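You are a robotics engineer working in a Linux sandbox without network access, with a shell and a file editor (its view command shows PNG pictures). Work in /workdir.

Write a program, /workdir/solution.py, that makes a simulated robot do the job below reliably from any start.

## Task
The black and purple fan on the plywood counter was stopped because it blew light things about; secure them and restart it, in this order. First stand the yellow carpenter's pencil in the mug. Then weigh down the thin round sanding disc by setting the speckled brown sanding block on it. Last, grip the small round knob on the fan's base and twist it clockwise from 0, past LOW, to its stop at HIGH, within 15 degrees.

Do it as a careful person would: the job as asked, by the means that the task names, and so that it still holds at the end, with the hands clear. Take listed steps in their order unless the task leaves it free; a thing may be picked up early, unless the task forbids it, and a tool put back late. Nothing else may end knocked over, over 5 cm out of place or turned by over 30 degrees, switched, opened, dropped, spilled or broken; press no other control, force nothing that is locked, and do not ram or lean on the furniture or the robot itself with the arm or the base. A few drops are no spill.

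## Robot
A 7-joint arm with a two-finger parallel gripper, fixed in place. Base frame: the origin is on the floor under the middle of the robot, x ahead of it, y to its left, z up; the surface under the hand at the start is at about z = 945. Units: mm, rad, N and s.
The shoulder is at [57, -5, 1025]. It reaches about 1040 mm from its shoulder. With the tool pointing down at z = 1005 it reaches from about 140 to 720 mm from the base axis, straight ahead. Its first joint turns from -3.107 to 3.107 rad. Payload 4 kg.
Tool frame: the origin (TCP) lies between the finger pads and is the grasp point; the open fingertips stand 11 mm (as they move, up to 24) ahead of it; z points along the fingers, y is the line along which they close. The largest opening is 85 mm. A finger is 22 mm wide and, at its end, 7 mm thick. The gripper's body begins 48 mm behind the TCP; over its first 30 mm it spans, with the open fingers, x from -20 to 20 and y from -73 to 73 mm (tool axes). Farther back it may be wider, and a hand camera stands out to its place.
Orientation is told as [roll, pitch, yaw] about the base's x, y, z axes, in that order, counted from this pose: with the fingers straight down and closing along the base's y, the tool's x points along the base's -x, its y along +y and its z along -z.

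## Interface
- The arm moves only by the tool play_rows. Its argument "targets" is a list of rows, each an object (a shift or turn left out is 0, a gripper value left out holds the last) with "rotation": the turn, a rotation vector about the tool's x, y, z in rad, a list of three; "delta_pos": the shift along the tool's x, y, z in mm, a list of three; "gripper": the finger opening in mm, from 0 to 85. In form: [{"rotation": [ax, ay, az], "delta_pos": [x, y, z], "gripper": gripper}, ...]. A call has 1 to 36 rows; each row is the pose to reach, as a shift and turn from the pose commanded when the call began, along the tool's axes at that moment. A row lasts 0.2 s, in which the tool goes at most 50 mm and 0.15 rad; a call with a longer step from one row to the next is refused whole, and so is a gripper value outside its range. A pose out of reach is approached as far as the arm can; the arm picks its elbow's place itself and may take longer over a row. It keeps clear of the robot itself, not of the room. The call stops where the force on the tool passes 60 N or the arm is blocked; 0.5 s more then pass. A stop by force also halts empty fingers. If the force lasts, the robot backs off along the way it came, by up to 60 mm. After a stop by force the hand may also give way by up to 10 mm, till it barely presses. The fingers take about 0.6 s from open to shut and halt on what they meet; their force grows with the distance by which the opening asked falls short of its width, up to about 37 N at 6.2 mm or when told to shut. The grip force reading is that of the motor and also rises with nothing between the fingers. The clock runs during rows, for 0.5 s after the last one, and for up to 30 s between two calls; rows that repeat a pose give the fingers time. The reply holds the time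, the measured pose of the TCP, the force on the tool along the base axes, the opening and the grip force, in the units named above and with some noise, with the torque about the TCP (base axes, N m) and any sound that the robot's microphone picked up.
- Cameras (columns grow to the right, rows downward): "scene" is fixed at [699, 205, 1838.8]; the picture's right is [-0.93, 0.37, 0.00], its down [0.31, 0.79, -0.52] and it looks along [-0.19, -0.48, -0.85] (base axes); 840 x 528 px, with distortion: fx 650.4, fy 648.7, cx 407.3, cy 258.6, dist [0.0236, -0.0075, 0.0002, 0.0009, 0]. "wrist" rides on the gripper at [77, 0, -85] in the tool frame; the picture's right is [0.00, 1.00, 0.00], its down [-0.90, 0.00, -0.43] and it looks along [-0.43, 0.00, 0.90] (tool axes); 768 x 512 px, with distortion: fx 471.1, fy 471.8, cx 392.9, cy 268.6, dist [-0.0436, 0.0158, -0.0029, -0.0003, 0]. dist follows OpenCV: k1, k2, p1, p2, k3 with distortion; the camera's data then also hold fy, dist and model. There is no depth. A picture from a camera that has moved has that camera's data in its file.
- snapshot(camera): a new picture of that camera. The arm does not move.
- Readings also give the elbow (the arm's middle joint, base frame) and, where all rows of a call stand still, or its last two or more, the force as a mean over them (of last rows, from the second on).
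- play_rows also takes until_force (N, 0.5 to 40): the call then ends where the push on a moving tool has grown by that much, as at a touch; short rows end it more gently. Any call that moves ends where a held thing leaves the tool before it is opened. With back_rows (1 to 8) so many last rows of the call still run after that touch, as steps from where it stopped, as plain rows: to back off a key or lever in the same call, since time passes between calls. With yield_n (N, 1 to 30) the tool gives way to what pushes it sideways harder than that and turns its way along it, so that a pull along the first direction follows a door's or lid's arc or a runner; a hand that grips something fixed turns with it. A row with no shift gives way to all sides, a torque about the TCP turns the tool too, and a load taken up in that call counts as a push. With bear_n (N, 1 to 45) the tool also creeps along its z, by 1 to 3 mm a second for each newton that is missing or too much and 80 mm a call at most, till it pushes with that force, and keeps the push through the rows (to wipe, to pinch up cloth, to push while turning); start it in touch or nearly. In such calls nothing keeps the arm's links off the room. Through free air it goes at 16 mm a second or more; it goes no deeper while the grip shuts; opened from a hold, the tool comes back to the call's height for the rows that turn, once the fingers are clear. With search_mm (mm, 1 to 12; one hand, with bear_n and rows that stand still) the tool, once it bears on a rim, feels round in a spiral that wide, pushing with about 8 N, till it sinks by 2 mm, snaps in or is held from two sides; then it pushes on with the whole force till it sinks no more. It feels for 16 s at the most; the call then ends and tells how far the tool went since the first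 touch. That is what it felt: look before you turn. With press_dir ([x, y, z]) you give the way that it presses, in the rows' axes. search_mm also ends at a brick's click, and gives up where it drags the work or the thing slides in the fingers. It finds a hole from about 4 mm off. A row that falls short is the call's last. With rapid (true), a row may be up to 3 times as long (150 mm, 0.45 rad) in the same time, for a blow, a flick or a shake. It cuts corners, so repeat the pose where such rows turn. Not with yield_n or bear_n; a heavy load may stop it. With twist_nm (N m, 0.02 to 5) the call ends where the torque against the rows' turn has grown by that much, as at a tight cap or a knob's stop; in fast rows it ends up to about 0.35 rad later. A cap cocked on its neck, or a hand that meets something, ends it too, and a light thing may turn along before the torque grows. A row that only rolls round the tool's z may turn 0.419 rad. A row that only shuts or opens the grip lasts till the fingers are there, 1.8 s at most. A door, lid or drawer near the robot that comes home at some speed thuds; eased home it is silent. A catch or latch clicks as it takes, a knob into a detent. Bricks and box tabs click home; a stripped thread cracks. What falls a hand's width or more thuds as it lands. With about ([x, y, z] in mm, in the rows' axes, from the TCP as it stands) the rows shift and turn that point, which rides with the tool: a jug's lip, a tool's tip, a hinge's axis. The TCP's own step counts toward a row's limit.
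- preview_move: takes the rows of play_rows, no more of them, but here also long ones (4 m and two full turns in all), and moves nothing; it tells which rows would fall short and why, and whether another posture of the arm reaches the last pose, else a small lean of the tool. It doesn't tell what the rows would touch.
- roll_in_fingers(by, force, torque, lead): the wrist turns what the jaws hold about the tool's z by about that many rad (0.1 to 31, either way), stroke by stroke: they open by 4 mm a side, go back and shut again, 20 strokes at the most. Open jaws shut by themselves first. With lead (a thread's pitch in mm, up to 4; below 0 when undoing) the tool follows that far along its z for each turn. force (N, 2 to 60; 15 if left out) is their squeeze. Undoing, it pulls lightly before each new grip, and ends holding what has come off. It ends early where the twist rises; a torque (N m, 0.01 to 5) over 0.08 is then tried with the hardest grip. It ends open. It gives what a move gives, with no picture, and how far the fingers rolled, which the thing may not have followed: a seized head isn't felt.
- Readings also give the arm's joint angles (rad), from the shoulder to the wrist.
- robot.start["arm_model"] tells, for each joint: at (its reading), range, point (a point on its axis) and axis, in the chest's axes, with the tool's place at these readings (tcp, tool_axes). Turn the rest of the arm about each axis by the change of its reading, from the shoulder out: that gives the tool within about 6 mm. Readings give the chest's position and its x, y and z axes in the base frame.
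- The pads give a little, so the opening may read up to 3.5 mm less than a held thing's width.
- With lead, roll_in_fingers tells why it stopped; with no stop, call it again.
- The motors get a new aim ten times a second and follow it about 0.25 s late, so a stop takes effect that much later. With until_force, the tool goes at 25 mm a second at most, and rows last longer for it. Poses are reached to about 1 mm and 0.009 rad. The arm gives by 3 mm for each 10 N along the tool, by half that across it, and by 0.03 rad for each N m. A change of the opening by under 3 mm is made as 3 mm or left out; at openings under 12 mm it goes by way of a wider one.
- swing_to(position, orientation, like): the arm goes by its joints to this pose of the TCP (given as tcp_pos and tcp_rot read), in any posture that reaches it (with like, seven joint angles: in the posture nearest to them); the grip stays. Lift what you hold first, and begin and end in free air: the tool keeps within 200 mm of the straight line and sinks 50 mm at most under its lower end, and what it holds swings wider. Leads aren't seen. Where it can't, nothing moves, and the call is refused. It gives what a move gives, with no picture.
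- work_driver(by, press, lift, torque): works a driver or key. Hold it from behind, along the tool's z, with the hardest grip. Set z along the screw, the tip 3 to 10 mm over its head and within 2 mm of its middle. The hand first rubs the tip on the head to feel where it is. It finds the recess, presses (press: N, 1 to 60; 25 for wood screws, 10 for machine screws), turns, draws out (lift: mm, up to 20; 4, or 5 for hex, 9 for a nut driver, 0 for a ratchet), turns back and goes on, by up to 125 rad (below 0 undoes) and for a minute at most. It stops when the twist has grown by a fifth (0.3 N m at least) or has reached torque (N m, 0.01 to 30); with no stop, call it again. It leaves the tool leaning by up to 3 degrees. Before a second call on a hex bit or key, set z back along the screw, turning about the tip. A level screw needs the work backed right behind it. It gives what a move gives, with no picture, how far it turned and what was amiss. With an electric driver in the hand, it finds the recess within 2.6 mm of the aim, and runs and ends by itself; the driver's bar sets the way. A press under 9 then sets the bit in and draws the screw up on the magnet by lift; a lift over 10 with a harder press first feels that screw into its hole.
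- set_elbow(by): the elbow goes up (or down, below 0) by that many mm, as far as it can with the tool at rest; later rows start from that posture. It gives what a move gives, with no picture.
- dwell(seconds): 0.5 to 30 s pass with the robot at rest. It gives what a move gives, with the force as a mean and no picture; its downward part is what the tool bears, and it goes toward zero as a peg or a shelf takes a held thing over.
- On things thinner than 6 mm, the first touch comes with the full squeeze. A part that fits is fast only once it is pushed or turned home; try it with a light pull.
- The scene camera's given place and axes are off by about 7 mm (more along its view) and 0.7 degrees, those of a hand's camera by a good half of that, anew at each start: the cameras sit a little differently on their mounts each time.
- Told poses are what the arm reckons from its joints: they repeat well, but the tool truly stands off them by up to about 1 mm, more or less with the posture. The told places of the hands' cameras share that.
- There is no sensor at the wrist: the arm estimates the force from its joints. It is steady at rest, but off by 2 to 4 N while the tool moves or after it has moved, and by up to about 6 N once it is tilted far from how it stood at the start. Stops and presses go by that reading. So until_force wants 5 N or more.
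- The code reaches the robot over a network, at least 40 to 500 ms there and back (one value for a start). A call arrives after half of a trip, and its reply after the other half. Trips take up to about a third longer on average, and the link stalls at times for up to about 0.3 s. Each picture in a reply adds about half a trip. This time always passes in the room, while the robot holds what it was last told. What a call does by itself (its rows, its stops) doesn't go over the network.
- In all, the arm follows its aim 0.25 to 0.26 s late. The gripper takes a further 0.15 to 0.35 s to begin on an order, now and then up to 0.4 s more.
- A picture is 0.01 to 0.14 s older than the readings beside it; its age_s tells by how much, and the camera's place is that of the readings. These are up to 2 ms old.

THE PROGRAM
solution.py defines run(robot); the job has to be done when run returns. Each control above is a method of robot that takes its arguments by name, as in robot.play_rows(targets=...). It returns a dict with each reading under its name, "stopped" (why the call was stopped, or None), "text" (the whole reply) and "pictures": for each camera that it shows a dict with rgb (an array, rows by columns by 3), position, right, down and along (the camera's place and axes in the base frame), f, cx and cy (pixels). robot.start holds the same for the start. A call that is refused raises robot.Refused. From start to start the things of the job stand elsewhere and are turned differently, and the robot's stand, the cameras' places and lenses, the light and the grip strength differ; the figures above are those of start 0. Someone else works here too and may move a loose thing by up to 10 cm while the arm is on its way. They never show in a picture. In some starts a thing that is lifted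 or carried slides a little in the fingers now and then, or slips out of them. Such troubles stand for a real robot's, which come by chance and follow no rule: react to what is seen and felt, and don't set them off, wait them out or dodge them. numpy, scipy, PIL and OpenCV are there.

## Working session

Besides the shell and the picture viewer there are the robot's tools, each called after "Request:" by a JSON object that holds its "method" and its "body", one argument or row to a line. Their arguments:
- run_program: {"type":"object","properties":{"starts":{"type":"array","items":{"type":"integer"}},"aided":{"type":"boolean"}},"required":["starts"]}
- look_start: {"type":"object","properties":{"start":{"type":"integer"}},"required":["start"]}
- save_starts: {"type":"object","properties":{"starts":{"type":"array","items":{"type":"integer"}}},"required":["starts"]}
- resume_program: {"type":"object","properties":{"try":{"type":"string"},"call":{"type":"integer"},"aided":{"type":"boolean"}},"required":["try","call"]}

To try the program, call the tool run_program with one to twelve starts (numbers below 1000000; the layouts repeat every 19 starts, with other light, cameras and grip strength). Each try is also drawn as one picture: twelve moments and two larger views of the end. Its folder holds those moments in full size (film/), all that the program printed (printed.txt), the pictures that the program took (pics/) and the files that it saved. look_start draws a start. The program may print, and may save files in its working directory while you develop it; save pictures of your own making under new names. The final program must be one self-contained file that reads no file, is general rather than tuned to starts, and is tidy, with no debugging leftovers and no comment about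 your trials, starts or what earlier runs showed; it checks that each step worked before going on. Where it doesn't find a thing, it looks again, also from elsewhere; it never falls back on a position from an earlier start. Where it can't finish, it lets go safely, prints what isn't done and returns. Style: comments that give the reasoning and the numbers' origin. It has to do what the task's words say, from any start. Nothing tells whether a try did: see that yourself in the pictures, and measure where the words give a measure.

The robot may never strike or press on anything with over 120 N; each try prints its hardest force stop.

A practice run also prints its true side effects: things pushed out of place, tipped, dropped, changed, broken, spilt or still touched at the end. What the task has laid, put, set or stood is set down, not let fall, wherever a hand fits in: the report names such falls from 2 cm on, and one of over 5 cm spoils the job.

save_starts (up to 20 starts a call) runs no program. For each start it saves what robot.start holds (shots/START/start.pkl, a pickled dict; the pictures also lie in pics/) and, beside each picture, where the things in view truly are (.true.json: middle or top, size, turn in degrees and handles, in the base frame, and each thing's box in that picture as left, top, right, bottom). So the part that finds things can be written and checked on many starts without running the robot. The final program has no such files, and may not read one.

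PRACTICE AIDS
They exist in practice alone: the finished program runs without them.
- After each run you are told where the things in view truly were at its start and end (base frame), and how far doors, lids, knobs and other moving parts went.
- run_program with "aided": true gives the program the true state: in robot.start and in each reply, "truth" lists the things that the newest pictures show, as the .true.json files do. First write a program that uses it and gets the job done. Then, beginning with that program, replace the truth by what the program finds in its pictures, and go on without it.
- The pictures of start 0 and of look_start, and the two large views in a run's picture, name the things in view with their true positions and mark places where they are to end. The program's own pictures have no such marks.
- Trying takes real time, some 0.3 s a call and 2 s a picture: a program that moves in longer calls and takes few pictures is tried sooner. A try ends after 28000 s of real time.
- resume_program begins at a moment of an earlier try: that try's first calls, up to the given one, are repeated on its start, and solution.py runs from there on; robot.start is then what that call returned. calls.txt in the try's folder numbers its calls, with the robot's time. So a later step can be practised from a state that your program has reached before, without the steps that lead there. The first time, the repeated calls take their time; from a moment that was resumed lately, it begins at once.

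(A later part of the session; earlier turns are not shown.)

View /workdir/runs/037_start26/film.png

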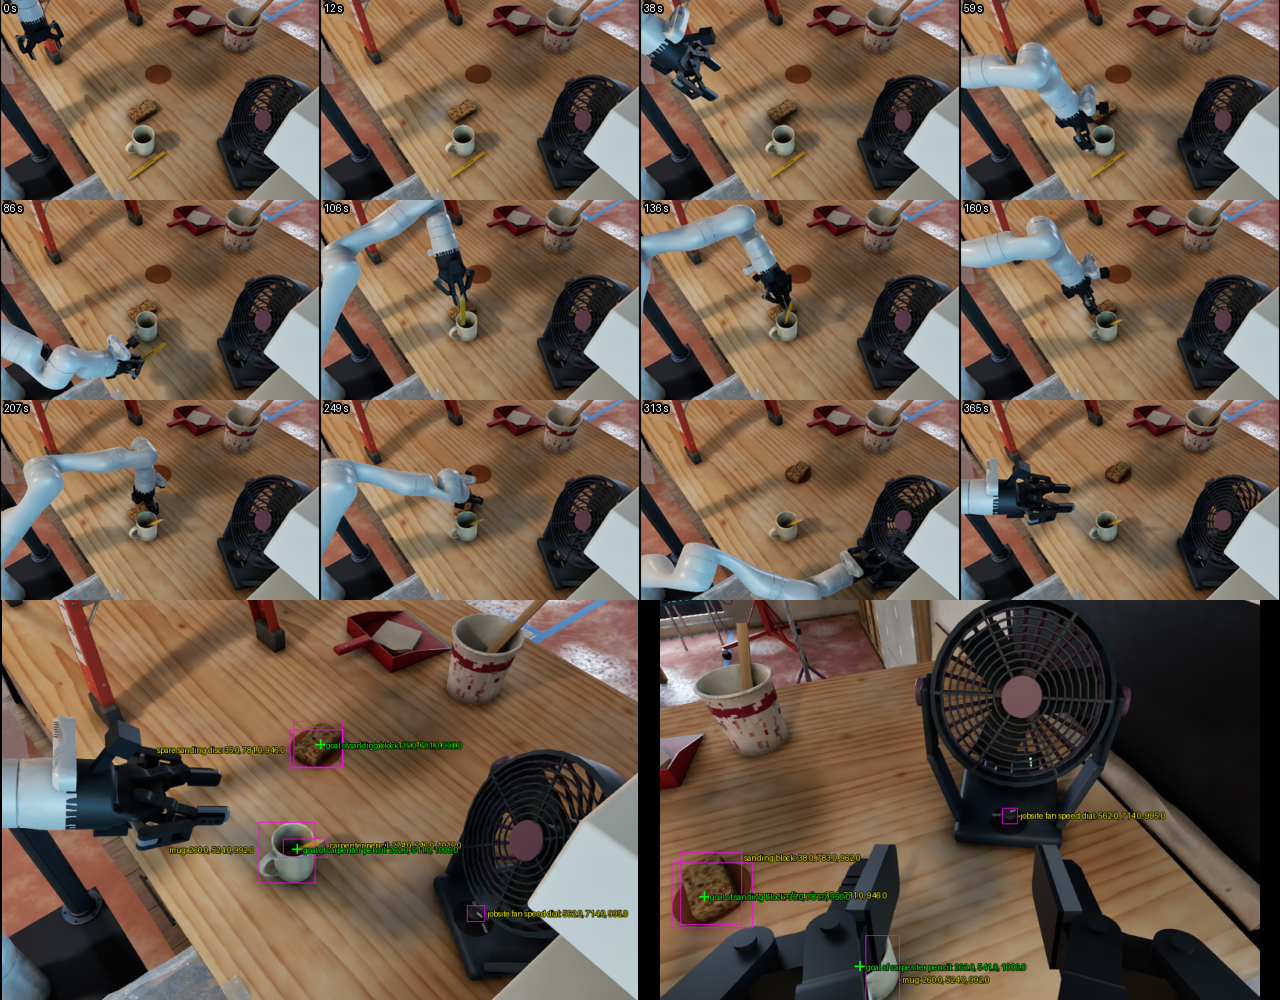

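```bash
cd /workdir && ls && ls runs | tail -15 && cat dev/mk.sh && wc -l src/*.py && cat dev/g4.py
```

```text
dev
pics
runs
shots
solution.py
src
src_draft
start0
034_start402
034_start403
034_start404
034_start405
034_start406
034_start407
034_start408
035_start406
035_start407
036_start1356
036_start26
037_start1356
037_start26
037_start406
037_start407
cd /workdir; sh dev/build.sh; if [ "$1" = clean ]; then cp dev/S.py solution.py; else cat dev/S.py dev/wrap.py > solution.py; fi; python -m pyflakes dev/S.py 2>&1 | head; python -c "import ast;ast.parse(open('solution.py').read())"; wc -l dev/S.py
  105 src/a_base.py
  348 src/b_vision.py
  256 src/c_arm.py
  122 src/d_plan.py
  494 src/e_job.py
 1325 total
from ev import *
from fake import Fake
from multiprocessing import Pool
def one(i):
    R=Fake(S,i); T={o['name'].split()[-1]:o for o in R.T}; sp={n:truth({'T':T},n) for n in S.LOOKS}
    job=S.Job(R); job.plan.middle=np.median([sp[n].at for n in S.LOOKS],0); job.spots.update(sp); arm=job.arm; out=[i]
    def carry(ways,**k):
        R.path=[]; n=R.swings; way=job.plan.take(ways,**k); P,Rm,_=arm.skeleton(np.array(R.path))
        z=((P[:,None]+arm.load[:,:3]@Rm.transpose(0,2,1))[...,2]-arm.load[:,3]).min(1)-945
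        rng=np.random.default_rng(1); m=sp['mug']; hit=0
        for _ in range(60):
            job.spots['mug']=S.Spot(m.at+rng.uniform(50,100)*S.heading(rng.uniform(0,7)),m.yaw); B=arm.balls(); Q=np.array(R.path); G=job.plan.gaps
            hit+=G(Q[::2],B)['mug']<0 and G(Q[:1],B)['mug']>0 and G(Q[-1:],B)['mug']>0
        job.spots['mug']=m
        return way,f"hits {hit} swings {R.swings-n} low-point z {z.min():.0f}..{z.max():.0f}"
    job.plan.take(job.views('pencil',330),least=35)
    way=job.plan.take([job.pencil_grasp(sp['pencil'],*h) for h in S.grid((0,np.pi),S.deg([15,25,33,42,50]),(36,27))],least=2)
    arm.move(way.poses[-1]); arm.grip(36); arm.grip(0); lean=way.how[1]
    job.take_hold(S.Hold([-11,0,S.fingertip(15)]+2.5*S.pad_direction(lean-np.pi/2),lean,118)); arm.move(S.raised(way.poses[-1],70))
    way,t=carry([job.pencil_drop(*h) for h in S.deg(S.grid(range(0,360,15),(10,18)))],least=1); out.append('pencil '+t)
    arm.grip(85); job.plan.pencil_lean=S.bearing(-way.poses[0].R@S.pad_direction(lean)); job.plan.take(job.views('block',330),least=35)
    ways,drops=job.plan_block(); way=job.plan.take(ways,ignore=['block']); arm.move(way.poses[-1]); arm.grip(0)
    arm.load=job.block_balls(*way.how[1:]); del job.spots['block']; arm.move(S.raised(way.poses[-1],60))
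    out.append('block '+carry(drops(*way.how[1:]))[1]); return out
for r in Pool(2).map(one,range(19)): print(*r,sep=' | ')
```

```bash
cd /workdir && cat runs/037_start406/out.txt 2>/dev/null | head -80
```

```text
# 1 scene
 fit pencil [353.6 474.5  90. ] 0.92 shown 1.00 err [-16.4   7.5] true yaw -90.0 z 948.0
 fit block [155.6 595.1  89.4] 0.33 shown 1.00 err [-15.4   9.1] true yaw 89.0 z 960.0
 fit disc [ 13.4 792.5   0. ] 0.77 shown 1.00 err [-21.6  11.5] true yaw 42.0 z 946.0
 fit mug [285.3 502.8   0. ] 0.16 shown 1.00 err [-19.    6.8] true yaw -94.0 z 992.0
 fit fan [542.7 729.4  60.8] 0.08 shown 1.00 err [-19.3  15.4] true yaw None z 995.0
> search fan
  # 2 swing t 6.9 [ 0.65 -0.28  0.02  1.67 -0.88  0.84  0.94]
  take -> Way0.[ 299.   393.1 1380. ]
  # 3 wrist
  camera_error -> [ 1.6   2.8  -6.92]
   fit fan [568.7 719.4  62. ] 0.38 shown 0.97 err [6.72 5.41] true yaw None z 995.0
> inspect fan
  # 4 swing t 10.5 [ 0.74  0.27 -0.08  1.6  -0.73  0.33  0.86]
  take -> Way0.[ 470.3  534.1 1183.4]
  # 5 wrist
  camera_error -> [ 1.6  2.8 -7.2]
   fit fan [566.4 715.2  62.2] 0.43 shown 1.00 err [4.38 1.21] true yaw None z 995.0
   fit block [ 14.7 545.2   0. ] 0. shown 0.00 err [-156.3  -40.8] true yaw 89.0 z 960.0
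   fit mug [401.4 546.6   0. ] 0. shown 0.30 err [97.1 50.7] true yaw -94.0 z 992.0
find_pointer -> Spot[564.3 716.1 120.9]
> inspect block
  # 6 swing t 15.6 [ 1.2   0.44 -0.07  0.96 -0.21  1.49  0.74]
  take -> Way0.[ 174.2  555.7 1168.9]
  # 7 wrist
  camera_error -> [ 1.7  2.8 -7. ]
   fit block [171.7 588.   89.2] 0.41 shown 1.00 err [0.66 1.97] true yaw 89.0 z 960.0
   fit mug [305.7 495.3   0. ] 0.03 shown 0.35 err [ 1.33 -0.7 ] true yaw -94.0 z 992.0
> inspect mug
  # 8 swing t 19.3 [ 1.16  0.21  0.01  1.29 -0.01  1.3   0.01]
  take -> Way0.[ 267.5  463.  1168.9]
  # 9 wrist
  camera_error -> [ 1.56  2.8  -6.92]
   fit mug [306.2 495.6   0. ] 0.4 shown 1.00 err [ 1.87 -0.36] true yaw -94.0 z 992.0
   fit block [169.2 587.3  86.6] 0.29 shown 1.00 err [-1.85  1.27] true yaw 89.0 z 960.0
find_standing_pencil -> None
> pick_pencil
  > inspect pencil
    # 10 swing t 21.1 [ 1.01  0.23  0.    1.26 -0.    1.3   0.01]
    take -> Way0.[ 330.6  437.4 1168.9]
    # 11 wrist
    camera_error -> [ 1.48  2.8  -6.84]
     fit pencil [371.4 468.6  90. ] 0.99 shown 1.00 err [1.35 1.55] true yaw -90.0 z 948.0
     fit block [168.8 588.2  84.7] 0.21 shown 0.87 err [-2.22  2.16] true yaw 89.0 z 960.0
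     fit mug [304.9 497.    0. ] 0.42 shown 1.00 err [0.6  1.05] true yaw -94.0 z 992.0
  # 12 swing t 27.3 [ 0.5   0.21 -0.03  1.88 -0.88  0.85  1.59]
  take -> Way[ 0.   0.7 27. ][ 371.4  387.6 1051.6]
  # 13 grip 27.2 [-2.2  1.7 -0.2]
  # 14 wrist
   fit pencil [370.1 468.   90. ] 1. shown 1.00 err [0.07 0.96] true yaw -90.0 z 948.0
  close_in pencil -> Way[ 0.   0.7 27. ][ 370.1  387.  1051.6]
  # 17 wrist
   fit pencil [370.  466.9  90. ] 1. shown 1.00 err [ 0.01 -0.05] true yaw -90.0 z 948.0
  is_at pencil -> True
  # 18 play_rows t 37.6 z 970.1 stopped in row 13: the force on the tool changed by as much  []
  # 21 grip 14.8 [-0.8  0.4  0.1]
> insert_pencil
  # 23 swing t 45.5 [ 0.61  0.25 -0.01  1.54 -0.71  0.93  1.74]
  # 24 swing t 48.9 [ 1.    0.13 -0.07  1.24  0.23  1.49  1.33]
  # 25 swing t 51.4 [ 1.45  0.64 -0.01  0.58  0.71  1.93  1.68]
  take -> Way0.[ 305.7  495.7 1222.9]
  # 26 wrist
  find_held_pencil -> Hold[ 43.1 123.3]
  # 30 wrist
   fit mug [301.7 495.7 280. ] 0.15 shown 0.53 err [-2.66 -0.27] true yaw -94.0 z 992.0
  is_at mug -> True
  # 31 play_rows t 64.4 z 1079.5 stopped in row 29: the force on the tool changed by as much  []
  # 33 play_rows t 66.7 z 1079.5 stopped in row 4: the force on the tool changed by as much a []
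  # 34 grip 36. [-0.6 -1.9  1.1]
> inspect mug
  # 36 swing t 73.4 [ 1.27  0.46 -0.    1.25  0.21  1.93  0.92]
  # 37 swing t 76.8 [ 1.09  0.22 -0.03  1.27  0.01  1.31 -0.  ]
  take -> Way0.[ 286.8  456.5 1168.9]
  # 38 grip 85.3 [-2.4 -1.6 -1.8]
  # 39 wrist
   fit mug [306.4 495.9   0. ] 0.33 shown 1.00 err [ 2.1 -0. ] true yaw -94.0 z 992.0
   fit block [169.8 587.6  85.8] 0.27 shown 1.00 err [-1.2   1.57] true yaw 89.0 z 960.0
find_standing_pencil -> -0.24
> inspect disc
  # 40 swing t 82.7 [ 1.36  0.74 -0.04  0.6  -0.41  1.4   0.84]
```

```bash
cd /workdir && sed -n 80,160p runs/037_start406/out.txt
```

```text
  # 40 swing t 82.7 [ 1.36  0.74 -0.04  0.6  -0.41  1.4   0.84]
  take -> Way0.[  73.2  715.2 1151.2]
  # 41 wrist
   fit disc [ 34.6 782.9   0. ] 0.99 shown 1.00 err [-0.45  1.89] true yaw 42.0 z 946.0
   fit block [ 39.9 615.1 121.2] 0. shown 0.46 err [-131.1   29.1] true yaw 89.0 z 960.0
   fit mug [161.6 460.3   0. ] 0. shown 0.00 err [-142.7  -35.6] true yaw -94.0 z 992.0
 fit block [ 71.1 802.8  92.2] 0. shown 1.00 err [-99.9 216.8] true yaw 89.0 z 960.0
block_lies -> False
> inspect block
  # 42 swing t 85.3 [ 1.2   0.42 -0.01  0.98 -0.24  1.49  0.76]
  take -> Way0.[ 189.2  548.  1168.9]
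  # 43 wrist
   fit block [171.6 588.7  88.8] 0.39 shown 1.00 err [0.63 2.66] true yaw 89.0 z 960.0
   fit mug [305.1 495.3   0. ] 0.07 shown 0.45 err [ 0.79 -0.68] true yaw -94.0 z 992.0
> plan_block
> pick_block
  # 44 swing t 89.9 [ 1.32  0.24  0.04  1.65 -0.23  0.72  0.39]
  take -> Way[0.   0.56 0.  ][ 170.8  548.9 1070.6]
  # 45 wrist
   fit block [172.3 586.7  90. ] 0.5 shown 1.00 err [1.34 0.73] true yaw 89.0 z 960.0
  close_in block -> Way[0.   0.56 0.  ][ 172.3  547.  1070.6]
  # 47 play_rows t 95.9 z 989.4 stopped in row 21: the force on the tool changed by as much  []
pick_block -> False
> inspect disc
  # 49 swing t 100.7 [ 1.61  0.49  0.02  1.04 -0.01  1.01  0.01]
  take -> Way0.[  37.7  685.3 1151.2]
  # 50 wrist
   fit disc [ 35.6 782.2   0. ] 0.99 shown 1.00 err [0.63 1.21] true yaw 42.0 z 946.0
   fit block [113.7 581.1 127.7] 0. shown 0.36 err [-32.3  40.1] true yaw 89.0 z 960.0
   fit mug [244.1 634.2   0. ] 0. shown 0.12 err [-60.3 138.2] true yaw -94.0 z 992.0
 fit block [ 66.3 798.8  98.4] 0. shown 1.00 err [-79.7 257.8] true yaw 89.0 z 960.0
block_lies -> False
> inspect block
  # 51 swing t 104.2 [ 1.2   0.42 -0.01  0.98 -0.24  1.49  0.77]
  take -> Way0.[ 189.8  546.7 1168.9]
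  # 52 wrist
   fit block [147.1 544.3  88.8] 0.39 shown 1.00 err [1.08 3.33] true yaw 89.0 z 960.0
   fit mug [305.1 495.5   0. ] 0.07 shown 0.45 err [ 0.79 -0.47] true yaw -94.0 z 992.0
> plan_block
> pick_block
  # 53 swing t 110.1 [ 1.34  0.13  0.01  1.79 -0.2   0.68  0.35]
  take -> Way[0.   0.56 0.  ][ 146.3  504.6 1070.6]
  # 54 wrist
   fit block [147.6 542.3  89. ] 0.46 shown 1.00 err [1.55 1.29] true yaw 89.0 z 960.0
  close_in block -> Way[0.   0.56 0.  ][ 146.9  502.6 1070.6]
  # 57 wrist
   fit block [146.1 540.4  89.1] 0.4 shown 0.65 err [ 0.13 -0.6 ] true yaw 89.0 z 960.0
  is_at block -> True
  # 58 grip 62. [-0.6  0.3  2.1]
> set_block
  # 60 swing t 123.8 [ 1.52  0.83 -0.03  0.83 -0.18  0.96  0.39]
  take -> Way0.[  36.4  779.7 1023.2]
  # 61 play_rows t 129.6 z 973.6 stopped in row 25: the force on the tool changed by as much  []
  # 63 play_rows t 132.8 z 973.4 stopped in row 7: the force on the tool changed by as much a []
  # 64 grip 84.8 [-0.8  0.5 -0.3]
> inspect disc
  # 66 swing t 138.7 [ 1.58  0.49 -0.03  1.04  0.01  1.01 -0.  ]
  take -> Way0.[  38.7  684.6 1151.2]
  # 67 wrist
   fit disc [ 35.6 782.4   0. ] 0.73 shown 1.00 err [0.6 1.4] true yaw 42.0 z 946.0
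   fit block [ 36.2 784.4 106.3] 0.29 shown 1.00 err [0.22 2.4 ] true yaw 106.0 z 962.0
   fit mug [243.  633.6   0. ] 0. shown 0.12 err [-61.3 137.6] true yaw -94.0 z 992.0
 fit block [ 36.4 784.1 106.7] 0.29 shown 1.00 err [0.43 2.07] true yaw 106.0 z 962.0
block_lies -> True
> turn_knob
  > inspect fan
    # 68 swing t 143. [ 0.76  0.26 -0.06  1.62 -0.79  0.33  0.92]
    take -> Way0.[ 466.6  530.3 1183.4]
    # 69 wrist
     fit fan [569.  713.6  63.5] 0.46 shown 1.00 err [ 7.  -0.4] true yaw None z 995.0
     fit block [-104.5  734.2    0. ] 0. shown 0.00 err [-140.5  -47.8] true yaw 106.0 z 962.0
     fit mug [430.1 592.1   0. ] 0. shown 0.62 err [125.8  96.1] true yaw -94.0 z 992.0
  find_pointer -> Spot[564.7 716.4 122.5]
  # 70 swing t 148.4 [ 1.08  0.48 -0.03  1.62  0.38 -0.28 -0.18]
  # 71 swing t 151.3 [ 0.63  0.59 -0.05  1.62  1.14 -0.65 -0.84]
  take -> Way[0.37 0.38 1.31][ 525.8  584.9 1105.8]
  # 72 grip 50. [-1.9  0.3  1. ]
  # 73 wrist
  find_pointer -> Spot[563.9 715.8 122.5]
  # 75 wrist
  find_pointer -> Spot[562.7 716.3 121.7]
```

```bash
cd /workdir/dev && time timeout 560 python g4.py
```

```text
0 | pencil hits 1 swings 2 low-point z 61..123 | block hits 0 swings 3 low-point z 47..125
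1 | pencil hits 0 swings 2 low-point z 65..180 | block hits 0 swings 2 low-point z 47..62
2 | pencil hits 0 swings 2 low-point z 65..181 | block hits 0 swings 2 low-point z 45..55
3 | pencil hits 0 swings 2 low-point z 66..206 | block hits 0 swings 1 low-point z 47..55
4 | pencil hits 5 swings 2 low-point z 65..153 | block hits 0 swings 1 low-point z 45..55
5 | pencil hits 0 swings 2 low-point z 65..180 | block hits 0 swings 1 low-point z 47..62
6 | pencil hits 0 swings 2 low-point z 66..196 | block hits 0 swings 2 low-point z 47..64
7 | pencil hits 0 swings 3 low-point z 66..156 | block hits 0 swings 1 low-point z 47..60
8 | pencil hits 0 swings 3 low-point z 65..181 | block hits 0 swings 2 low-point z 47..61
9 | pencil hits 0 swings 2 low-point z 65..202 | block hits 3 swings 1 low-point z 47..55
10 | pencil hits 6 swings 2 low-point z 66..183 | block hits 0 swings 2 low-point z 47..82
11 | pencil hits 0 swings 2 low-point z 66..226 | block hits 0 swings 1 low-point z 47..55
12 | pencil hits 0 swings 2 low-point z 65..179 | block hits 0 swings 1 low-point z 47..55
13 | pencil hits 0 swings 2 low-point z 65..179 | block hits 0 swings 1 low-point z 47..55
14 | pencil hits 0 swings 2 low-point z 65..210 | block hits 1 swings 1 low-point z 47..59
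15 | pencil hits 0 swings 2 low-point z 64..196 | block hits 2 swings 3 low-point z 47..180
16 | pencil hits 0 swings 2 low-point z 65..183 | block hits 0 swings 1 low-point z 45..55
17 | pencil hits 2 swings 2 low-point z 48..147 | block hits 0 swings 1 low-point z 47..55
18 | pencil hits 0 swings 2 low-point z 66..208 | block hits 0 swings 2 low-point z 47..72
real	0m41.739s
user	1m19.030s
sys	0m0.508s
```

```bash
cd /workdir && cat src/a_base.py src/c_arm.py
```

```text
"""Stand the pencil in the mug, set the sanding block on the disc, turn the fan to HIGH.

The scene camera tells roughly where things are. The wrist camera measures each
one again just before the hand acts on it, and checks the result afterwards.
Units are mm, rad, N and s; places are in the base frame unless said otherwise.
"""
import functools
import heapq
import itertools
from collections import namedtuple

import cv2
import numpy as np
from scipy.spatial import ConvexHull
from scipy.spatial.transform import Rotation

deg = np.radians
UP = np.array([0.0, 0.0, 1.0])

COUNTER = 945.0                                 # height of the counter, as given

# Sizes of the things, measured on them.
PENCIL = np.array([150.0, 15.0, 7.0])           # the yellow part
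PENCIL_POINT = 22.0                             # bare wood and lead beyond it, at one end
BLOCK = np.array([110.0, 62.0, 30.0])
DISC_RADIUS, DISC_THICKNESS = 62.5, 2.0
MUG_RADIUS, MUG_BORE, MUG_HEIGHT, MUG_FLOOR = 39.0, 35.0, 95.0, 8.0
MUG_HANDLE, MUG_HANDLE_TOP = 77.0, 80.0         # how far out the handle goes, and how high
PAD_SIDE = 37.5, 5.45                           # the light strip on the side of a finger's pad

# The fan, measured in its own axes: from the counter under the knob, x to its back, y to the left.
FAN_BASE, FAN_MIDDLE = np.array([196.0, 192.0, 30.0]), 62.0
FAN_PIVOT, FAN_HUB = np.array([58.0, 0.0, 256.0]), np.array([20.0, 0.0, 275.0])
FAN_RADIUS, FAN_HUB_RADIUS = 141.0, 28.0
FAN_TILT = deg(27)                              # the head leans back by this much
KNOB_WIDTH = 28.0
KNOB_WAIST, KNOB_TOP = 54.0, 57.0               # heights
POINTER, POINTER_MIDDLE = (11.0, 3.5), 8.0      # the white bar on the knob, and its way from the axis
POINTER_AT_HIGH = deg(-60)                      # it is at +60 degrees at 0, and at 0 at LOW

# Where a thing is: the middle of its footprint, and the heading of its length,
# of the mug's handle or of the fan's back.
Spot = namedtuple("Spot", "at yaw")
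Pose = namedtuple("Pose", "p R")                # TCP, and the tool's axes as columns
# The pencil in the tool frame: the point that is pinched, its direction in the
# plane of the pads, and its length from there to the far end of the yellow part.
Hold = namedtuple("Hold", "pinch angle length")


class Unfinished(Exception):
    """The job can't go on; the message says why."""


class Slipped(Exception):
    """What the hand held has left the fingers."""


# ---------------------------------------------------------------- geometry

def heading(angle):
    angle = np.asarray(angle, float)
    return np.stack([np.cos(angle), np.sin(angle), np.zeros_like(angle)], -1)


def pad_direction(angle):
    """A direction in the plane of the pads, counted from the tool's x toward its z."""
    return heading(angle)[..., [0, 2, 1]]


def bearing(v):
    return np.arctan2(v[1], v[0])


def wrap(angle, period=2 * np.pi):
    return (angle + period / 2) % period - period / 2


def turn(vector):
    return Rotation.from_rotvec(vector).as_matrix()


def turn_between(a, b):
    """Rotation vector that takes the axes a to the axes b, told in the axes a."""
    return Rotation.from_matrix(a.T @ b).as_rotvec()


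def tool_axes(azimuth, lean):
    """Fingers that close level and lean from straight down toward the azimuth.

    The camera is on the azimuth's side: on top of the hand if the lean is
    positive, under it if it is negative.
    """
    x = np.cos(lean) * heading(azimuth) + np.sin(lean) * UP
    z = np.sin(lean) * heading(azimuth) - np.cos(lean) * UP
    return np.column_stack([x, np.cross(z, x), z])


def backed(pose, by):
    return Pose(pose.p - by * pose.R[:, 2], pose.R)


def raised(pose, by):
    return Pose(pose.p + by * UP, pose.R)


# ---------------------------------------------------------------- clearance

def fingertip(opening):
    """How far the fingertips stand ahead of the TCP.

    They swing on 57 mm links: 24 mm when nearly shut, 11 mm when fully open.
    """
    return 24.0 - 0.93 * (57.0 - np.sqrt(57.0 ** 2 - (opening / 2 - 5.0) ** 2))


def hand_balls(opening):
    """Balls (x, y, z, radius in the tool frame) that fill the hand's measured outline."""
    tip, pad = fingertip(opening), opening / 2
    side = [(x, pad + 3.5, tip - 4, 4) for x in (-7, 0, 7)]
    side += [(x, pad + 7, tip - back, 7) for x in (-5, 5) for back in (18, 30)]
    side += [(x, pad + 21, tip - 46, 10) for x in (-5, 5)]            # finger joint
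    side += [(0, 55 + pad / 6, z, 13) for z in (tip - 70, tip - 92)]  # knuckle
    side += [(0, 22, z, 22) for z in (-70, -92)]                      # palm
    side += [(-42, 6, z, 17) for z in (-94, -108)]                    # box opposite the camera
    side += [(79, 10, -100, 18), (58, 28, -153, 20)]                  # camera, sensor bar
    side = np.array(side, float)
    stem = [(0, 0, -z, 39) for z in (130, 165, 200)] + [(0, 0, -z, 52) for z in (240, 275, 310)]
    return np.vstack([side, side * [1, -1, 1, 1], stem])


def outside(excess):
    """Distance from a solid, given by how much a point exceeds each of its half sizes."""
    return np.linalg.norm(np.maximum(excess, 0), axis=1) + np.minimum(excess.max(axis=1), 0)


def box_gap(points, middle, half):
    return outside(np.abs(points - middle) - half)


def drum_gap(points, middle, axis, radius, half):
    along = (points - middle) @ axis
    across = np.linalg.norm(points - middle - along[:, None] * axis, axis=1)
    return outside(np.c_[across - radius, np.abs(along) - half])


def gap_to(name, spot, points):
    """Distance of each point from the named thing, as boxes and drums round its measured shape."""
    own = (points - spot.at) @ turn(spot.yaw * UP)
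    if name == "block":
        return box_gap(own, BLOCK * UP / 2, BLOCK / 2)
    if name == "mug":
        return np.minimum(drum_gap(own, MUG_HEIGHT / 2 * UP, UP, MUG_RADIUS, MUG_HEIGHT / 2),
                          box_gap(own, [MUG_HANDLE - 20, 0, 55], [20, 8, 33]))
    if name == "pencil":                        # the part over the mug's rim; it leans along x
        return box_gap(own, [42, 0, 125], [22, 14, 30])
    own[:, 1] = np.abs(own[:, 1])               # the fan is symmetrical
    axis = np.array([np.cos(FAN_TILT), 0.0, -np.sin(FAN_TILT)])
    return np.min([drum_gap(own, FAN_PIVOT + 8 * axis, axis, FAN_RADIUS, 48),
                   box_gap(own, [60, 0, 17], [102, 100, 18]),         # base
                   box_gap(own, [22, 107, 62], [42, 15, 30]),         # yoke, which spreads upward
                   box_gap(own, [40, 130, 120], [38, 20, 32]),
                   box_gap(own, [55, 150, 215], [32, 18, 68])], axis=0)


# ---------------------------------------------------------------- the arm

class Arm:
    """Moves the hand, and works out which postures reach a pose."""

    LEVEL = np.diag([-1.0, 1.0, -1.0])          # the tool's axes at roll = pitch = yaw = 0
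    # The robot's own mast, left of the arm, as measured: the middles of its post and of its head.
    POST, HEAD = np.array([-45.0, 175.0, 1100.0]), np.array([-25.0, 185.0, 1535.0])

    def __init__(self, robot):
        self.robot = robot
        self.reading = robot.start
        self.aim = self.pose                    # rows count from the commanded pose
        model, chest = robot.start["arm_model"], np.array(robot.start["chest position"])
        self.zero = np.array(model["at"])
        self.points = np.array(model["point"]) + chest
        self.axes = np.array(model["axis"])
        self.tool = Pose(model["tcp"] + chest, np.array(model["tool_axes"]).T)
        self.shoulder = np.append(self.points[0, :2], self.points[1, 2])
        self.upper, self.fore, self.hand = np.linalg.norm(
            np.diff([*self.points[1::2], self.tool.p], axis=0), axis=1)
        self.limit = np.array(model["range"])[:, 1]
        self.load = np.zeros((0, 4))            # balls that fill what the hand holds

    @property
    def pose(self):
        R = Rotation.from_euler("xyz", self.reading["tcp_rot"]).as_matrix() @ self.LEVEL
        return Pose(np.array(self.reading["tcp_pos"], float), R)

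    @property
    def joints(self):
        return np.array(self.reading["joint angles"], float)

    @property
    def opening(self):
        return self.reading["grip_width"]

    @property
    def holds(self):
        return len(self.load) > 0

    def balls(self):
        return np.vstack([hand_balls(self.opening), self.load])

    def skeleton(self, postures):
        """For each posture: the TCP, the tool's axes and a point on each joint."""
        postures = np.atleast_2d(postures)
        R, shift, points = np.tile(np.eye(3), (len(postures), 1, 1)), 0.0, []
        for axis, point, angles in zip(self.axes, self.points, (postures - self.zero).T):
            points.append(R @ point + shift)
            R = R @ turn(angles[:, None] * axis)
            shift = points[-1] - R @ point
        return R @ self.tool.p + shift, R @ self.tool.R, np.stack(points, 1)

    def mast_gap(self, postures):
        """For each posture, how far the links (27 mm in radius at their slenderest) stay from the mast."""
        p, _, points = self.skeleton(postures)
        corners = np.concatenate([points[:, 1::2], p[:, None]], axis=1)     # shoulder, elbow, wrist, TCP
        links = np.linspace(corners[:, :-1], corners[:, 1:], 9, axis=1).reshape(-1, 3)
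        gaps = np.minimum(drum_gap(links, self.POST, UP, 30, 400), drum_gap(links, self.HEAD, UP, 90, 50))
        return gaps.reshape(len(p), -1).min(axis=1) - 27

    def postures(self, pose):
        """The two elbow-up postures at this pose (wrist bent either way), or None."""
        wrist = pose.p - self.hand * pose.R[:, 2] - self.shoulder
        cosine = (wrist @ wrist - self.upper ** 2 - self.fore ** 2) / (2 * self.upper * self.fore)
        if not np.cos(self.limit[3] - 0.08) < cosine < np.cos(0.3):
            return None
        elbow, swivel = np.arccos(cosine), bearing(wrist)
        lift = (np.arctan2(np.hypot(*wrist[:2]), wrist[2])
                - np.arctan2(self.fore * np.sin(elbow), self.upper + self.fore * cosine))
        # With all joints at zero the tool points up, turned by half a turn.
        M = (turn(swivel * UP) @ turn([0, lift + elbow, 0])).T @ pose.R @ np.diag([-1.0, -1.0, 1.0])
        first, last = -np.arctan2(M[1, 2], M[0, 2]), -np.arctan2(M[2, 1], -M[2, 0])
        bend = np.arccos(np.clip(M[2, 2], -1, 1))
        return np.array([[swivel, lift, 0, elbow, first, bend, last],
                         [swivel, lift, 0, elbow, wrap(first + np.pi), -bend, wrap(last + np.pi)]])

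    def track(self, poses):
        """Postures in which to run through these poses, with their strain; or None."""
        both = [self.postures(pose) for pose in poses]
        if any(pair is None for pair in both):
            return None
        best, gap = None, self.mast_gap([pair[0] for pair in both]).min()
        for joints in np.unwrap(both, axis=0).transpose(1, 0, 2):
            if gap < 5 or (np.abs(joints) > self.limit - 0.1).any():
                continue
            # Strain: the mast close by (swing_to may refuse within 45 mm of it),
            # twisted wrist joints, a straight wrist, a stretched elbow.
            strain = 4 * max(0, 1 - gap / 50)
            strain += ((np.abs(joints[:, [4, 6]]).max(axis=0) / 2.5) ** 4).sum()
            strain += max(0, 1 - np.abs(joints[:, 5]).min() / 0.35)
            strain += max(0, 1.5 - joints[:, 3].min() / 0.4)
            if best is None or strain < best[1]:
                best = joints, strain
        return best

    def _take(self, reading, aim):
        """Note a reply; tells whether the aim was reached, allowing for the arm's give.

        The thinnest load is the 7 mm pencil, so fingers under 4 mm apart hold nothing.
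        """
        self.reading = reading
        reached = not reading["stopped"] and np.linalg.norm(self.pose.p - aim.p) < 8
        self.aim = aim if reached else self.pose
        if self.holds and (self.opening < 4 or "left the tool" in str(reading["stopped"])):
            self.load = self.load[:0]
            raise Slipped
        return reached

    def follow(self, poses, opening=None, **guards):
        """Run through the poses, a row each; tells whether the last one was reached."""
        for first in range(0, len(poses), 36):
            part, rows = poses[first:first + 36], []
            for pose in part:
                rows.append({"rotation": turn_between(self.aim.R, pose.R).tolist(),
                             "delta_pos": ((pose.p - self.aim.p) @ self.aim.R).tolist()})
                if opening is not None:
                    rows[-1]["gripper"] = float(opening)
            if not self._take(self.robot.play_rows(targets=rows, **guards), part[-1]):
                return False
        return True

    def move(self, pose, step=25.0, **guards):
        """Go straight to the pose, by at most step mm a row.

        A turn counts 250 mm for each rad, which keeps it under a row's 0.15 rad.
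        """
        (p, R), twist = self.aim, turn_between(self.aim.R, pose.R)
        rows = int(max(np.linalg.norm(pose.p - p), 250 * np.linalg.norm(twist)) / step) + 1
        return self.follow([Pose(p + t * (pose.p - p), R @ turn(t * twist))
                            for t in np.arange(1, rows + 1) / rows], **guards)

    def ease(self, by):
        """Rise out of a touch. In free air the reading is the commanded pose again."""
        self.move(raised(self.aim, by), step=5)
        self.aim = self.pose

    def touch(self, pose, force):
        """Go down toward the pose till something bears; tells whether it did.

        The force is only an estimate, so a stop counts once it comes twice at the same place.
        """
        last = np.inf
        for _ in range(4):
            if self.move(pose, step=2.5, until_force=force):
                return False
            if abs(self.pose.p[2] - last) < 3:
                break
            last = self.pose.p[2]
            self.ease(4)
        return True

    def grip(self, opening):
        """Set the fingers and give them 1.3 s (four rows and the pause); gives the opening reached."""
        if opening:
            self.load = self.load[:0]
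        self.follow([self.aim] * 4, opening)
        return self.opening

    def swing(self, joints, final=None):
        """Go to this posture by the joints; tells whether it got there.

        At the final pose of a route, any other posture will do as well.
        """
        pose = final or Pose(*(part[0] for part in self.skeleton(joints)[:2]))
        angles = Rotation.from_matrix(pose.R @ self.LEVEL).as_euler("xyz")
        try:
            return self._take(self.robot.swing_to(position=pose.p.tolist(), orientation=angles.tolist(),
                                                  like=joints.tolist()), pose)
        except self.robot.Refused:
            # Trace the same path by rows, feeling for whatever may be in the way. The first four
            # joints turn by 0.04 rad a row at most, which keeps within a row's 50 mm at full reach.
            change = np.abs(joints - self.joints)
            count = int((change.sum() + 1.5 * change[:4].sum()) / 0.1) + 3
            path = [Pose(*pair) for pair in zip(*self.skeleton(np.linspace(self.joints, joints, count))[:2])]
            return (self.follow(path[1:-1] + [pose], until_force=20)
                    and (final is not None or np.abs(joints - self.joints).max() < 1))

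    def round_mast(self):
        """Bring an arm that reaches out behind the mast to its front.

        The forearm turns away from the mast as it rises past the head. The arm then
        turns while it stands upright, and folds down, wrist first, 65 degrees from the mast.
        """
        elbow, wrist = self.skeleton(self.joints)[2][0, [3, 5]]
        if elbow[0] > self.POST[0] or wrist[1] < self.POST[1]:
            return
        away = np.clip(self.joints + [0.3, 0, -0.5, 0, 0, 0, 0], -3, 3)
        away[3] = 0.25
        for posture in (away, away * [1, 0, 1, 1, 1, 0.15, 1], [1, 0, 0, 0.25, 0, 0.3, 0],
                        [1, 0, 0, 0.25, 0, 1.8, 0], [1, 0.1, 0, 1.15, 0, 1.9, 0]):
            count = int(np.abs(posture - self.joints).max() / 0.8) + 2      # swing_to wants nearly straight ways
            if not all(self.swing(step) for step in np.linspace(self.joints, posture, count)[1:]):
                raise Unfinished("the arm can't get round the robot's mast")
```

```bash
cd /workdir && cat src/d_plan.py; sed -n 1,230p src/e_job.py
```

```text
# ---------------------------------------------------------------- planning

# One way to do a step: the poses that the hand runs through (it swings to the
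# first), the balls that fill it on the way, how much it is disliked, and its settings.
Way = namedtuple("Way", "poses balls cost how", defaults=(0.0, None))


class Planner:
    """Chooses among ways to do a step, and takes the hand there without touching anything."""

    def __init__(self, arm, spots):
        self.arm = arm
        self.spots = spots                      # where each thing was last seen
        self.middle = np.append(arm.pose.p[:2], COUNTER)    # of the things, once some are seen
        self.home = (arm.shoulder + arm.pose.p) / 2
        self.pencil_lean = None                 # heading of the pencil, once it is in the mug

    def radial(self, point):
        return bearing(point - self.arm.shoulder)

    def obstacles(self):
        """What stands up from the counter; a lying pencil and the disc pass under the hand."""
        things = {name: self.spots[name] for name in ("fan", "mug", "block") if name in self.spots}
        if self.pencil_lean is not None and "mug" in things:
            things["pencil"] = Spot(things["mug"].at, self.pencil_lean)
        return things

    def free_room(self):
        """Sides of the area known to be clear: 250 mm round the robot and the job's things."""
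        middles = [self.arm.shoulder, self.home, self.middle, *(spot.at for spot in self.spots.values())]
        return ConvexHull(np.vstack([middle + ring(250, 12)[0] for middle in middles])[:, :2]).equations

    def gaps(self, postures, balls):
        """Least clearance of the hand, filled by these balls, and the forearm from each obstacle."""
        p, R, points = self.arm.skeleton(postures)
        hand = p[:, None] + balls[:, :3] @ R.transpose(0, 2, 1)
        forearm = np.linspace(points[:, 3], points[:, 5], 6, axis=1)
        middles = np.concatenate([hand, forearm], axis=1).reshape(-1, 3)
        radii = np.tile(np.append(balls[:, 3], np.full(6, 52.0)), len(p))   # 52: the forearm's radius
        gaps = {name: gap_to(name, spot, middles) for name, spot in self.obstacles().items()}
        gaps["counter"] = middles[:, 2] - COUNTER
        sides = self.free_room()
        gaps["room"] = -(middles[:, :2] @ sides[:, :2].T + sides[:, 2]).max(axis=1)
        return {name: (gap - radii).min() for name, gap in gaps.items()}

    def rank(self, ways, ignore=(), least=4.0):
        """The ways that the arm can take, best first, as (cost, way, first posture).

        Less than 30 mm of clearance weighs most; then come strain, a wrist that
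        strays from the known area, and a long way there.
        """
        middle = np.mean([self.home, *(spot.at for spot in self.spots.values())], axis=0)
        ranked = []
        for way in ways:
            track = self.arm.track(way.poses)
            if track is None:
                continue
            joints, strain = track
            gap = min(gap for name, gap in self.gaps(joints, way.balls).items()
                      if name not in (*ignore, "counter"))
            if gap >= least:
                stray = np.linalg.norm((backed(way.poses[-1], self.arm.hand).p - middle)[:2])
                cost = (way.cost + strain + 5 * max(0, 1 - gap / 30) ** 2 + max(0, stray - 300) / 150
                        + 0.08 * np.abs(joints[0] - self.arm.joints).max())
                ranked.append((cost, way, joints[0]))
        return sorted(ranked, key=lambda entry: entry[0])

    def is_free(self, start, end, wanted):
        """Whether the straight swing between two postures keeps the wanted clearances."""
        postures = np.linspace(start, end, int(np.abs(end - start).max() / 0.05) + 2)
        path = self.arm.skeleton(postures)[0]
        along = path[-1] - path[0]
        share = np.clip((path - path[0]) @ along / (along @ along + 1), 0, 1)
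        aside = np.linalg.norm(path - path[0] - share[:, None] * along, axis=1)
        # Stay inside the 200 and 50 mm bounds of swing_to, so that it has no cause for a detour.
        if aside.max() > 170 or path[:, 2].min() < path[[0, -1], 2].min() - 35:
            return False
        return all(gap >= wanted[name] for name, gap in self.gaps(postures, self.arm.balls()).items())

    def route(self, goal):
        """The shortest chain of free swings to a posture, over raised postures in between.

        Swings keep 45 mm from everything, which covers the scene camera's error, or
        as much as their ends do. The hand goes no higher than it does to pass the fan.
        """
        start, rng = self.arm.joints, np.random.default_rng(0)
        ends = [self.gaps(joints, self.arm.balls()) for joints in (start, goal)]
        wanted = {name: min(45, ends[0][name] - 3, ends[1][name] - 3) for name in ends[0]}
        vias = start + rng.uniform(-0.1, 1.1, (120, 7)) * (goal - start) + rng.normal(0, 0.15, (120, 7))
        vias[:, 1:4] = rng.uniform([-0.1, 0, 0.8], [0.6, 0, 2.3], (120, 3))
        lifts = np.outer([0.06, 0.12, 0.25], np.eye(7)[1])          # the shoulder alone lifts the hand
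        vias = np.vstack([vias, start - lifts, (start + goal) / 2 - lifts, goal - lifts])
        vias = vias[(np.abs(vias) < self.arm.limit - 0.1).all(axis=1) & (self.arm.mast_gap(vias) > 40)
                    & (self.arm.skeleton(vias)[0][:, 2] < 1380)]
        nodes = [start, goal, *(via for via in vias if self.is_free(via, via, wanted))]
        length = np.abs(np.array(nodes)[:, None] - nodes).max(axis=2) + 0.3
        if self.arm.holds:                      # a load is carried low, so that it can't fall far
            heights = self.arm.skeleton(nodes)[0][:, 2]
            length += np.maximum(heights - heights[:2].max(), 0) / 100
        queue, reached = [(0.0, 0.0, [0])], set()
        while queue:
            _, so_far, chain = heapq.heappop(queue)
            last = chain[-1]
            if last in reached or (last and not self.is_free(nodes[chain[-2]], nodes[last], wanted)):
                continue
            if last == 1:
                return [nodes[index] for index in chain[1:]]
            reached.add(last)
            for index in set(range(len(nodes))) - reached:
                further = so_far + length[last, index]
                heapq.heappush(queue, (further + length[index, 1] * (index != 1), further, chain + [index]))
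        return None

    def take(self, ways, **limits):
        """Go to the beginning of the best way that can be reached, and give that way."""
        for _, way, joints in self.rank(ways, **limits)[:8]:
            route = self.route(joints)
            if route and all(self.arm.swing(via) for via in route[:-1]) and self.arm.swing(joints, way.poses[0]):
                return way
        return None


# ---------------------------------------------------------------- the job

LOOSE = ("pencil", "mug", "block", "disc")
TRIES = 6       # for each step, and so for each time that its thing is moved or slips
TOUCH = 6.0     # N; the force estimate is up to 4 N off while the arm moves
BUMP = 10.0     # N; ends an approach that meets something
SETTLE = 14.0   # N; overcomes the pads' friction, so a thing that has tipped in them comes to lie flat
SEARCH = 150.0  # a thing may be moved by 100 mm, and a look from afar may be 50 mm off
AREA = 600.0    # the job's things stand together; what shows farther from their middle is something else
PINCH = 32.0    # from the pencil's end: the fingers stay over the rim when it stands in the mug


def apart(one, other):
    return np.linalg.norm(one.at - other.at)


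class Job:
    """The three steps, each with an attempt and a check."""

    def __init__(self, robot):
        self.arm = Arm(robot)
        self.eyes = Eyes(robot, self.arm)
        self.spots = {}
        self.plan = Planner(self.arm, self.spots)
        self.carried = self.origin = None       # what was picked up last, and the way to it
        self.hold = self.pointer = None         # how the pencil is held; the knob's heading

    def insist(self, is_done, attempt):
        """Attempt a step till its check passes. What slips out is sought under the hand first."""
        for _ in range(TRIES):
            if is_done():
                return
            try:
                attempt()
            except Slipped:
                print(f"The {self.carried} has slipped from the fingers; looking for it again.")
                self.spots[self.carried] = Spot(np.append(self.arm.pose.p[:2], COUNTER), 0.0)
                self.arm.move(raised(self.arm.aim, 40), step=10, until_force=BUMP)
        if not is_done():
            raise Unfinished(f"{TRIES} attempts have failed")

    def put_back(self):
        """Set what the hand holds down where it was picked up."""
        arm, grasp = self.arm, self.origin.poses[-1]
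        if not self.plan.take([Way([raised(grasp, 80)], arm.balls())], least=0):
            arm.move(raised(grasp, 80), step=5, until_force=BUMP)
        arm.touch(raised(grasp, -8), SETTLE)
        arm.grip(min(85, arm.opening + 22))
        arm.move(self.origin.poses[0], step=10)
        self.spots[self.carried] = Spot(np.append(grasp.p[:2], COUNTER), bearing(grasp.R[:, 0]))

    def withdraw(self):
        """Let go of whatever is held, and take the hand clear of everything."""
        try:
            if self.arm.holds:
                self.put_back()
        except Slipped:
            print(f"The {self.carried} has slipped from the fingers.")
        self.plan.take(self.overviews(0))

    # ------------------------------------------------------------ looking

    def glance(self):
        """Note what the scene camera shows; its mount makes that some 50 mm off at worst.

        It may stand behind the fan, where other purple parts pass weakly for the hub.
        A wrong heading would endanger the hand, so the fan has to score with a wide margin.
        """
        picture = Picture(self.eyes.snap("scene"))
        found = {name: find(name, picture, self.arm.shoulder, 1000, share=0.6, margin=2.5 if name == "fan" else 1)
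                 for name in LOOKS}
        found = {name: spot for name, spot in found.items() if spot}
        if found:
            self.plan.middle = np.median([spot.at for spot in found.values()], axis=0)
        self.spots.update({name: spot for name, spot in found.items()
                           if np.linalg.norm(spot.at - self.plan.middle) < AREA})

    def overviews(self, swivel):
        """Poses that pass over the fan wherever that stands; its top is 400 mm above the counter.

        The more the hand leans, the better the fan's hub shows; past 70 degrees it would hang too low.
        Places a little aside or farther out serve where the mast is in the arm's way.
        """
        toward, above = self.plan.radial(self.plan.middle), np.append(self.arm.shoulder[:2], COUNTER + 435)
        return [Way([Pose(above + out * heading(toward + aside), tool_axes(toward + swivel, lean))],
                    self.arm.balls(), 5 * (deg(70) - lean) + 2 * abs(aside) + (out - 460) / 160)
                for lean, aside, out in grid(deg([70, 62, 54]), deg([0, -15, 15]), (460, 540))]

    def picture_from(self, ways):
        """A picture from the best of these poses, where there is room to open the fingers; or None."""
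        if not self.plan.take(ways, least=35):
            return None
        if not self.arm.holds and self.arm.opening < 80:
            self.arm.grip(85)
        return self.eyes.wrist()[0]

    def search(self, name):
        """Look for a thing all over, for the fan from high up.

        The others are sought first where the scene camera sees what is most like them,
        however faintly, then on two rings whose views, 500 mm across, overlap.
        """
        if name == "fan":
            stations = map(self.overviews, deg([0, -30, 30, -60, 60]))
        else:
            middle = self.plan.middle
            (x, y, _), _ = best_fit(name, Picture(self.eyes.snap("scene")), middle, AREA)
            points = np.vstack([[x, y, COUNTER], middle, middle + ring(230, 6)[0], middle + ring(420, 10)[0]])
            stations = (self.top_views(point, 480) for point in points)
        for ways in stations:
            picture = self.picture_from(ways)
            spot = picture and find(name, picture, self.plan.middle, AREA, share=0.75)
            if spot:
                self.spots[name] = spot
                return
        raise Unfinished(f"the {name} could not be found")

    def view(self, point, azimuth, tilt, distance, side=0.0):
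        """The pose from which the wrist camera shows the point just above the fingers."""
        sight, R = tool_axes(azimuth, tilt)[:, 2], tool_axes(azimuth, tilt + CAMERA_PITCH - 0.1)
        return Pose(point - distance * (sight + side * R[:, 1]) - R @ CAMERA_PLACE, R)

    def top_views(self, point, distance):
        """Ways to look at a point from above, past any load."""
        sides = (0.45, -0.45) if self.arm.holds else (0,)
        return [Way([self.view(point, self.plan.radial(point) + swivel, tilt, distance, side)], self.arm.balls(),
                    abs(tilt) + 0.3 * abs(swivel))
                for swivel, tilt, side in grid(np.linspace(-1.8, 1.8, 7), (0, 0.25, -0.25, 0.5, 0.75), sides)]

    def views(self, name, distance):
        """Ways to look at a thing. The fan's knob is seen from the front, as steeply as the head allows."""
        spot = self.spots[name]
        if name != "fan":
            return self.top_views(spot.at, distance)
        return [Way([self.view(spot.at + KNOB_TOP * UP, spot.yaw + swivel, tilt, distance + 50)], self.arm.balls(),
                    abs(swivel) + 3 * tilt) for swivel, tilt in grid((0, 0.3, -0.3, 0.6, -0.6), (0.7, 0.85))]

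    def see(self, name, picture, share=0.9):
        """Measure a thing near where it was last; None if the picture doesn't show it there."""
        last, period = self.spots[name], LOOKS[name].period
        spot = find(name, picture, last.at, SEARCH, share, last.yaw if name == "fan" else None)
        if spot and period:
            spot = Spot(spot.at, last.yaw + wrap(spot.yaw - last.yaw, period))
        return spot

    def is_at(self, name, within, share):
        """Whether a new picture shows the thing within so many mm of where it was last."""
        last = self.spots[name]
        spot = find(name, self.eyes.wrist()[0], last.at, SEARCH, share, last.yaw)
        return spot is not None and apart(spot, last) < within

    def inspect(self, name):
        """Measure a thing from a good place, and give that picture. Failing two views, search anew."""
        for distance in (330, 450, 330, 400, 450, 330):
            picture = self.picture_from(self.views(name, distance))
            last, spot = self.spots[name], picture and self.see(name, picture)
            if spot is None:
                if distance == 450:
                    self.search(name)
                continue
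            self.spots[name] = spot
            for other in set(self.plan.obstacles()) & {"mug", "block"} - {name}:
                seen = self.see(other, picture)             # an obstacle may have been moved too
                if seen and apart(seen, self.spots[other]) > 40:
                    self.spots[other] = seen
            if apart(spot, last) < 60:                      # else it is seen too much from the side
                return picture
        raise Unfinished(f"there is no good view of the {name}")

    def look_around(self):
        """Find everything, and measure what the hand has to keep clear of."""
        self.glance()
        self.arm.round_mast()
        for name in ("fan", *LOOSE):
            if name not in self.spots:
                self.search(name)
        self.inspect_knob()
        self.inspect("block")

    def close_in(self, name, way, grasp):
        """Look at a thing from the start of the way, and fit the way to it; None if it has moved."""
        spot = self.see(name, self.eyes.wrist()[0], share=0.7)
        if spot is None:
            return None
        last, self.spots[name] = self.spots[name], spot
        if apart(spot, last) > 12 or abs(spot.yaw - last.yaw) > deg(8):
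            return None
        way = grasp(spot, *way.how)
        return way if self.arm.move(way.poses[0]) else None

    # ------------------------------------------------------------ the pencil

    def pencil_stands(self):
        """Check: the pencil shows inside the mug and leans over its rim."""
        picture = self.inspect("mug")
        self.plan.pencil_lean = find_standing_pencil(picture, self.spots["mug"])
        return self.plan.pencil_lean is not None

    def pencil_grasp(self, spot, end, lean, opening):
        """Pinch the pencil near one end, with the fingers leaning toward the other.

        Tipping the hand back then lets the pencil hang. The lower corner of the
        22 mm wide fingertips is 1 mm above the counter.
        """
        azimuth = spot.yaw + end
        R = tool_axes(azimuth, lean)
        corner = spot.at - (PENCIL[0] / 2 - PINCH) * heading(azimuth) + UP
        grasp = Pose(corner - R @ [-11, 0, fingertip(PENCIL[1])], R)
        near = raised(grasp, 12)
        return Way([raised(backed(near, 45), 35), near, grasp], hand_balls(opening),
                   abs(lean - deg(42)) * 3 + (36 - opening) / 20, (end, lean, opening))

    def pick_pencil(self):
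        """Lift the pencil; tells whether the fingers shut on something of about its width."""
        arm = self.arm
        self.inspect("pencil")
        hows = grid((0, np.pi), deg([15, 25, 33, 42, 50]), (36, 27))
        way = self.plan.take([self.pencil_grasp(self.spots["pencil"], *how) for how in hows], least=2)
        if way is None:
            raise Unfinished("there is no room to grasp the pencil")
        _, lean, opening = way.how
        arm.grip(opening)
        way = self.close_in("pencil", way, self.pencil_grasp)
        if way is None:
            return False
        above, near, grasp = way.poses
        if arm.move(near, step=5, until_force=BUMP) and self.is_at("pencil", 8, share=0.6):
            # The pencil is only 7 mm thick: feel for the counter, and grip 2 mm above it.
            arm.move(raised(grasp, -6), step=1.5, until_force=TOUCH)
            height = arm.pose.p[2] - grasp.p[2]
```

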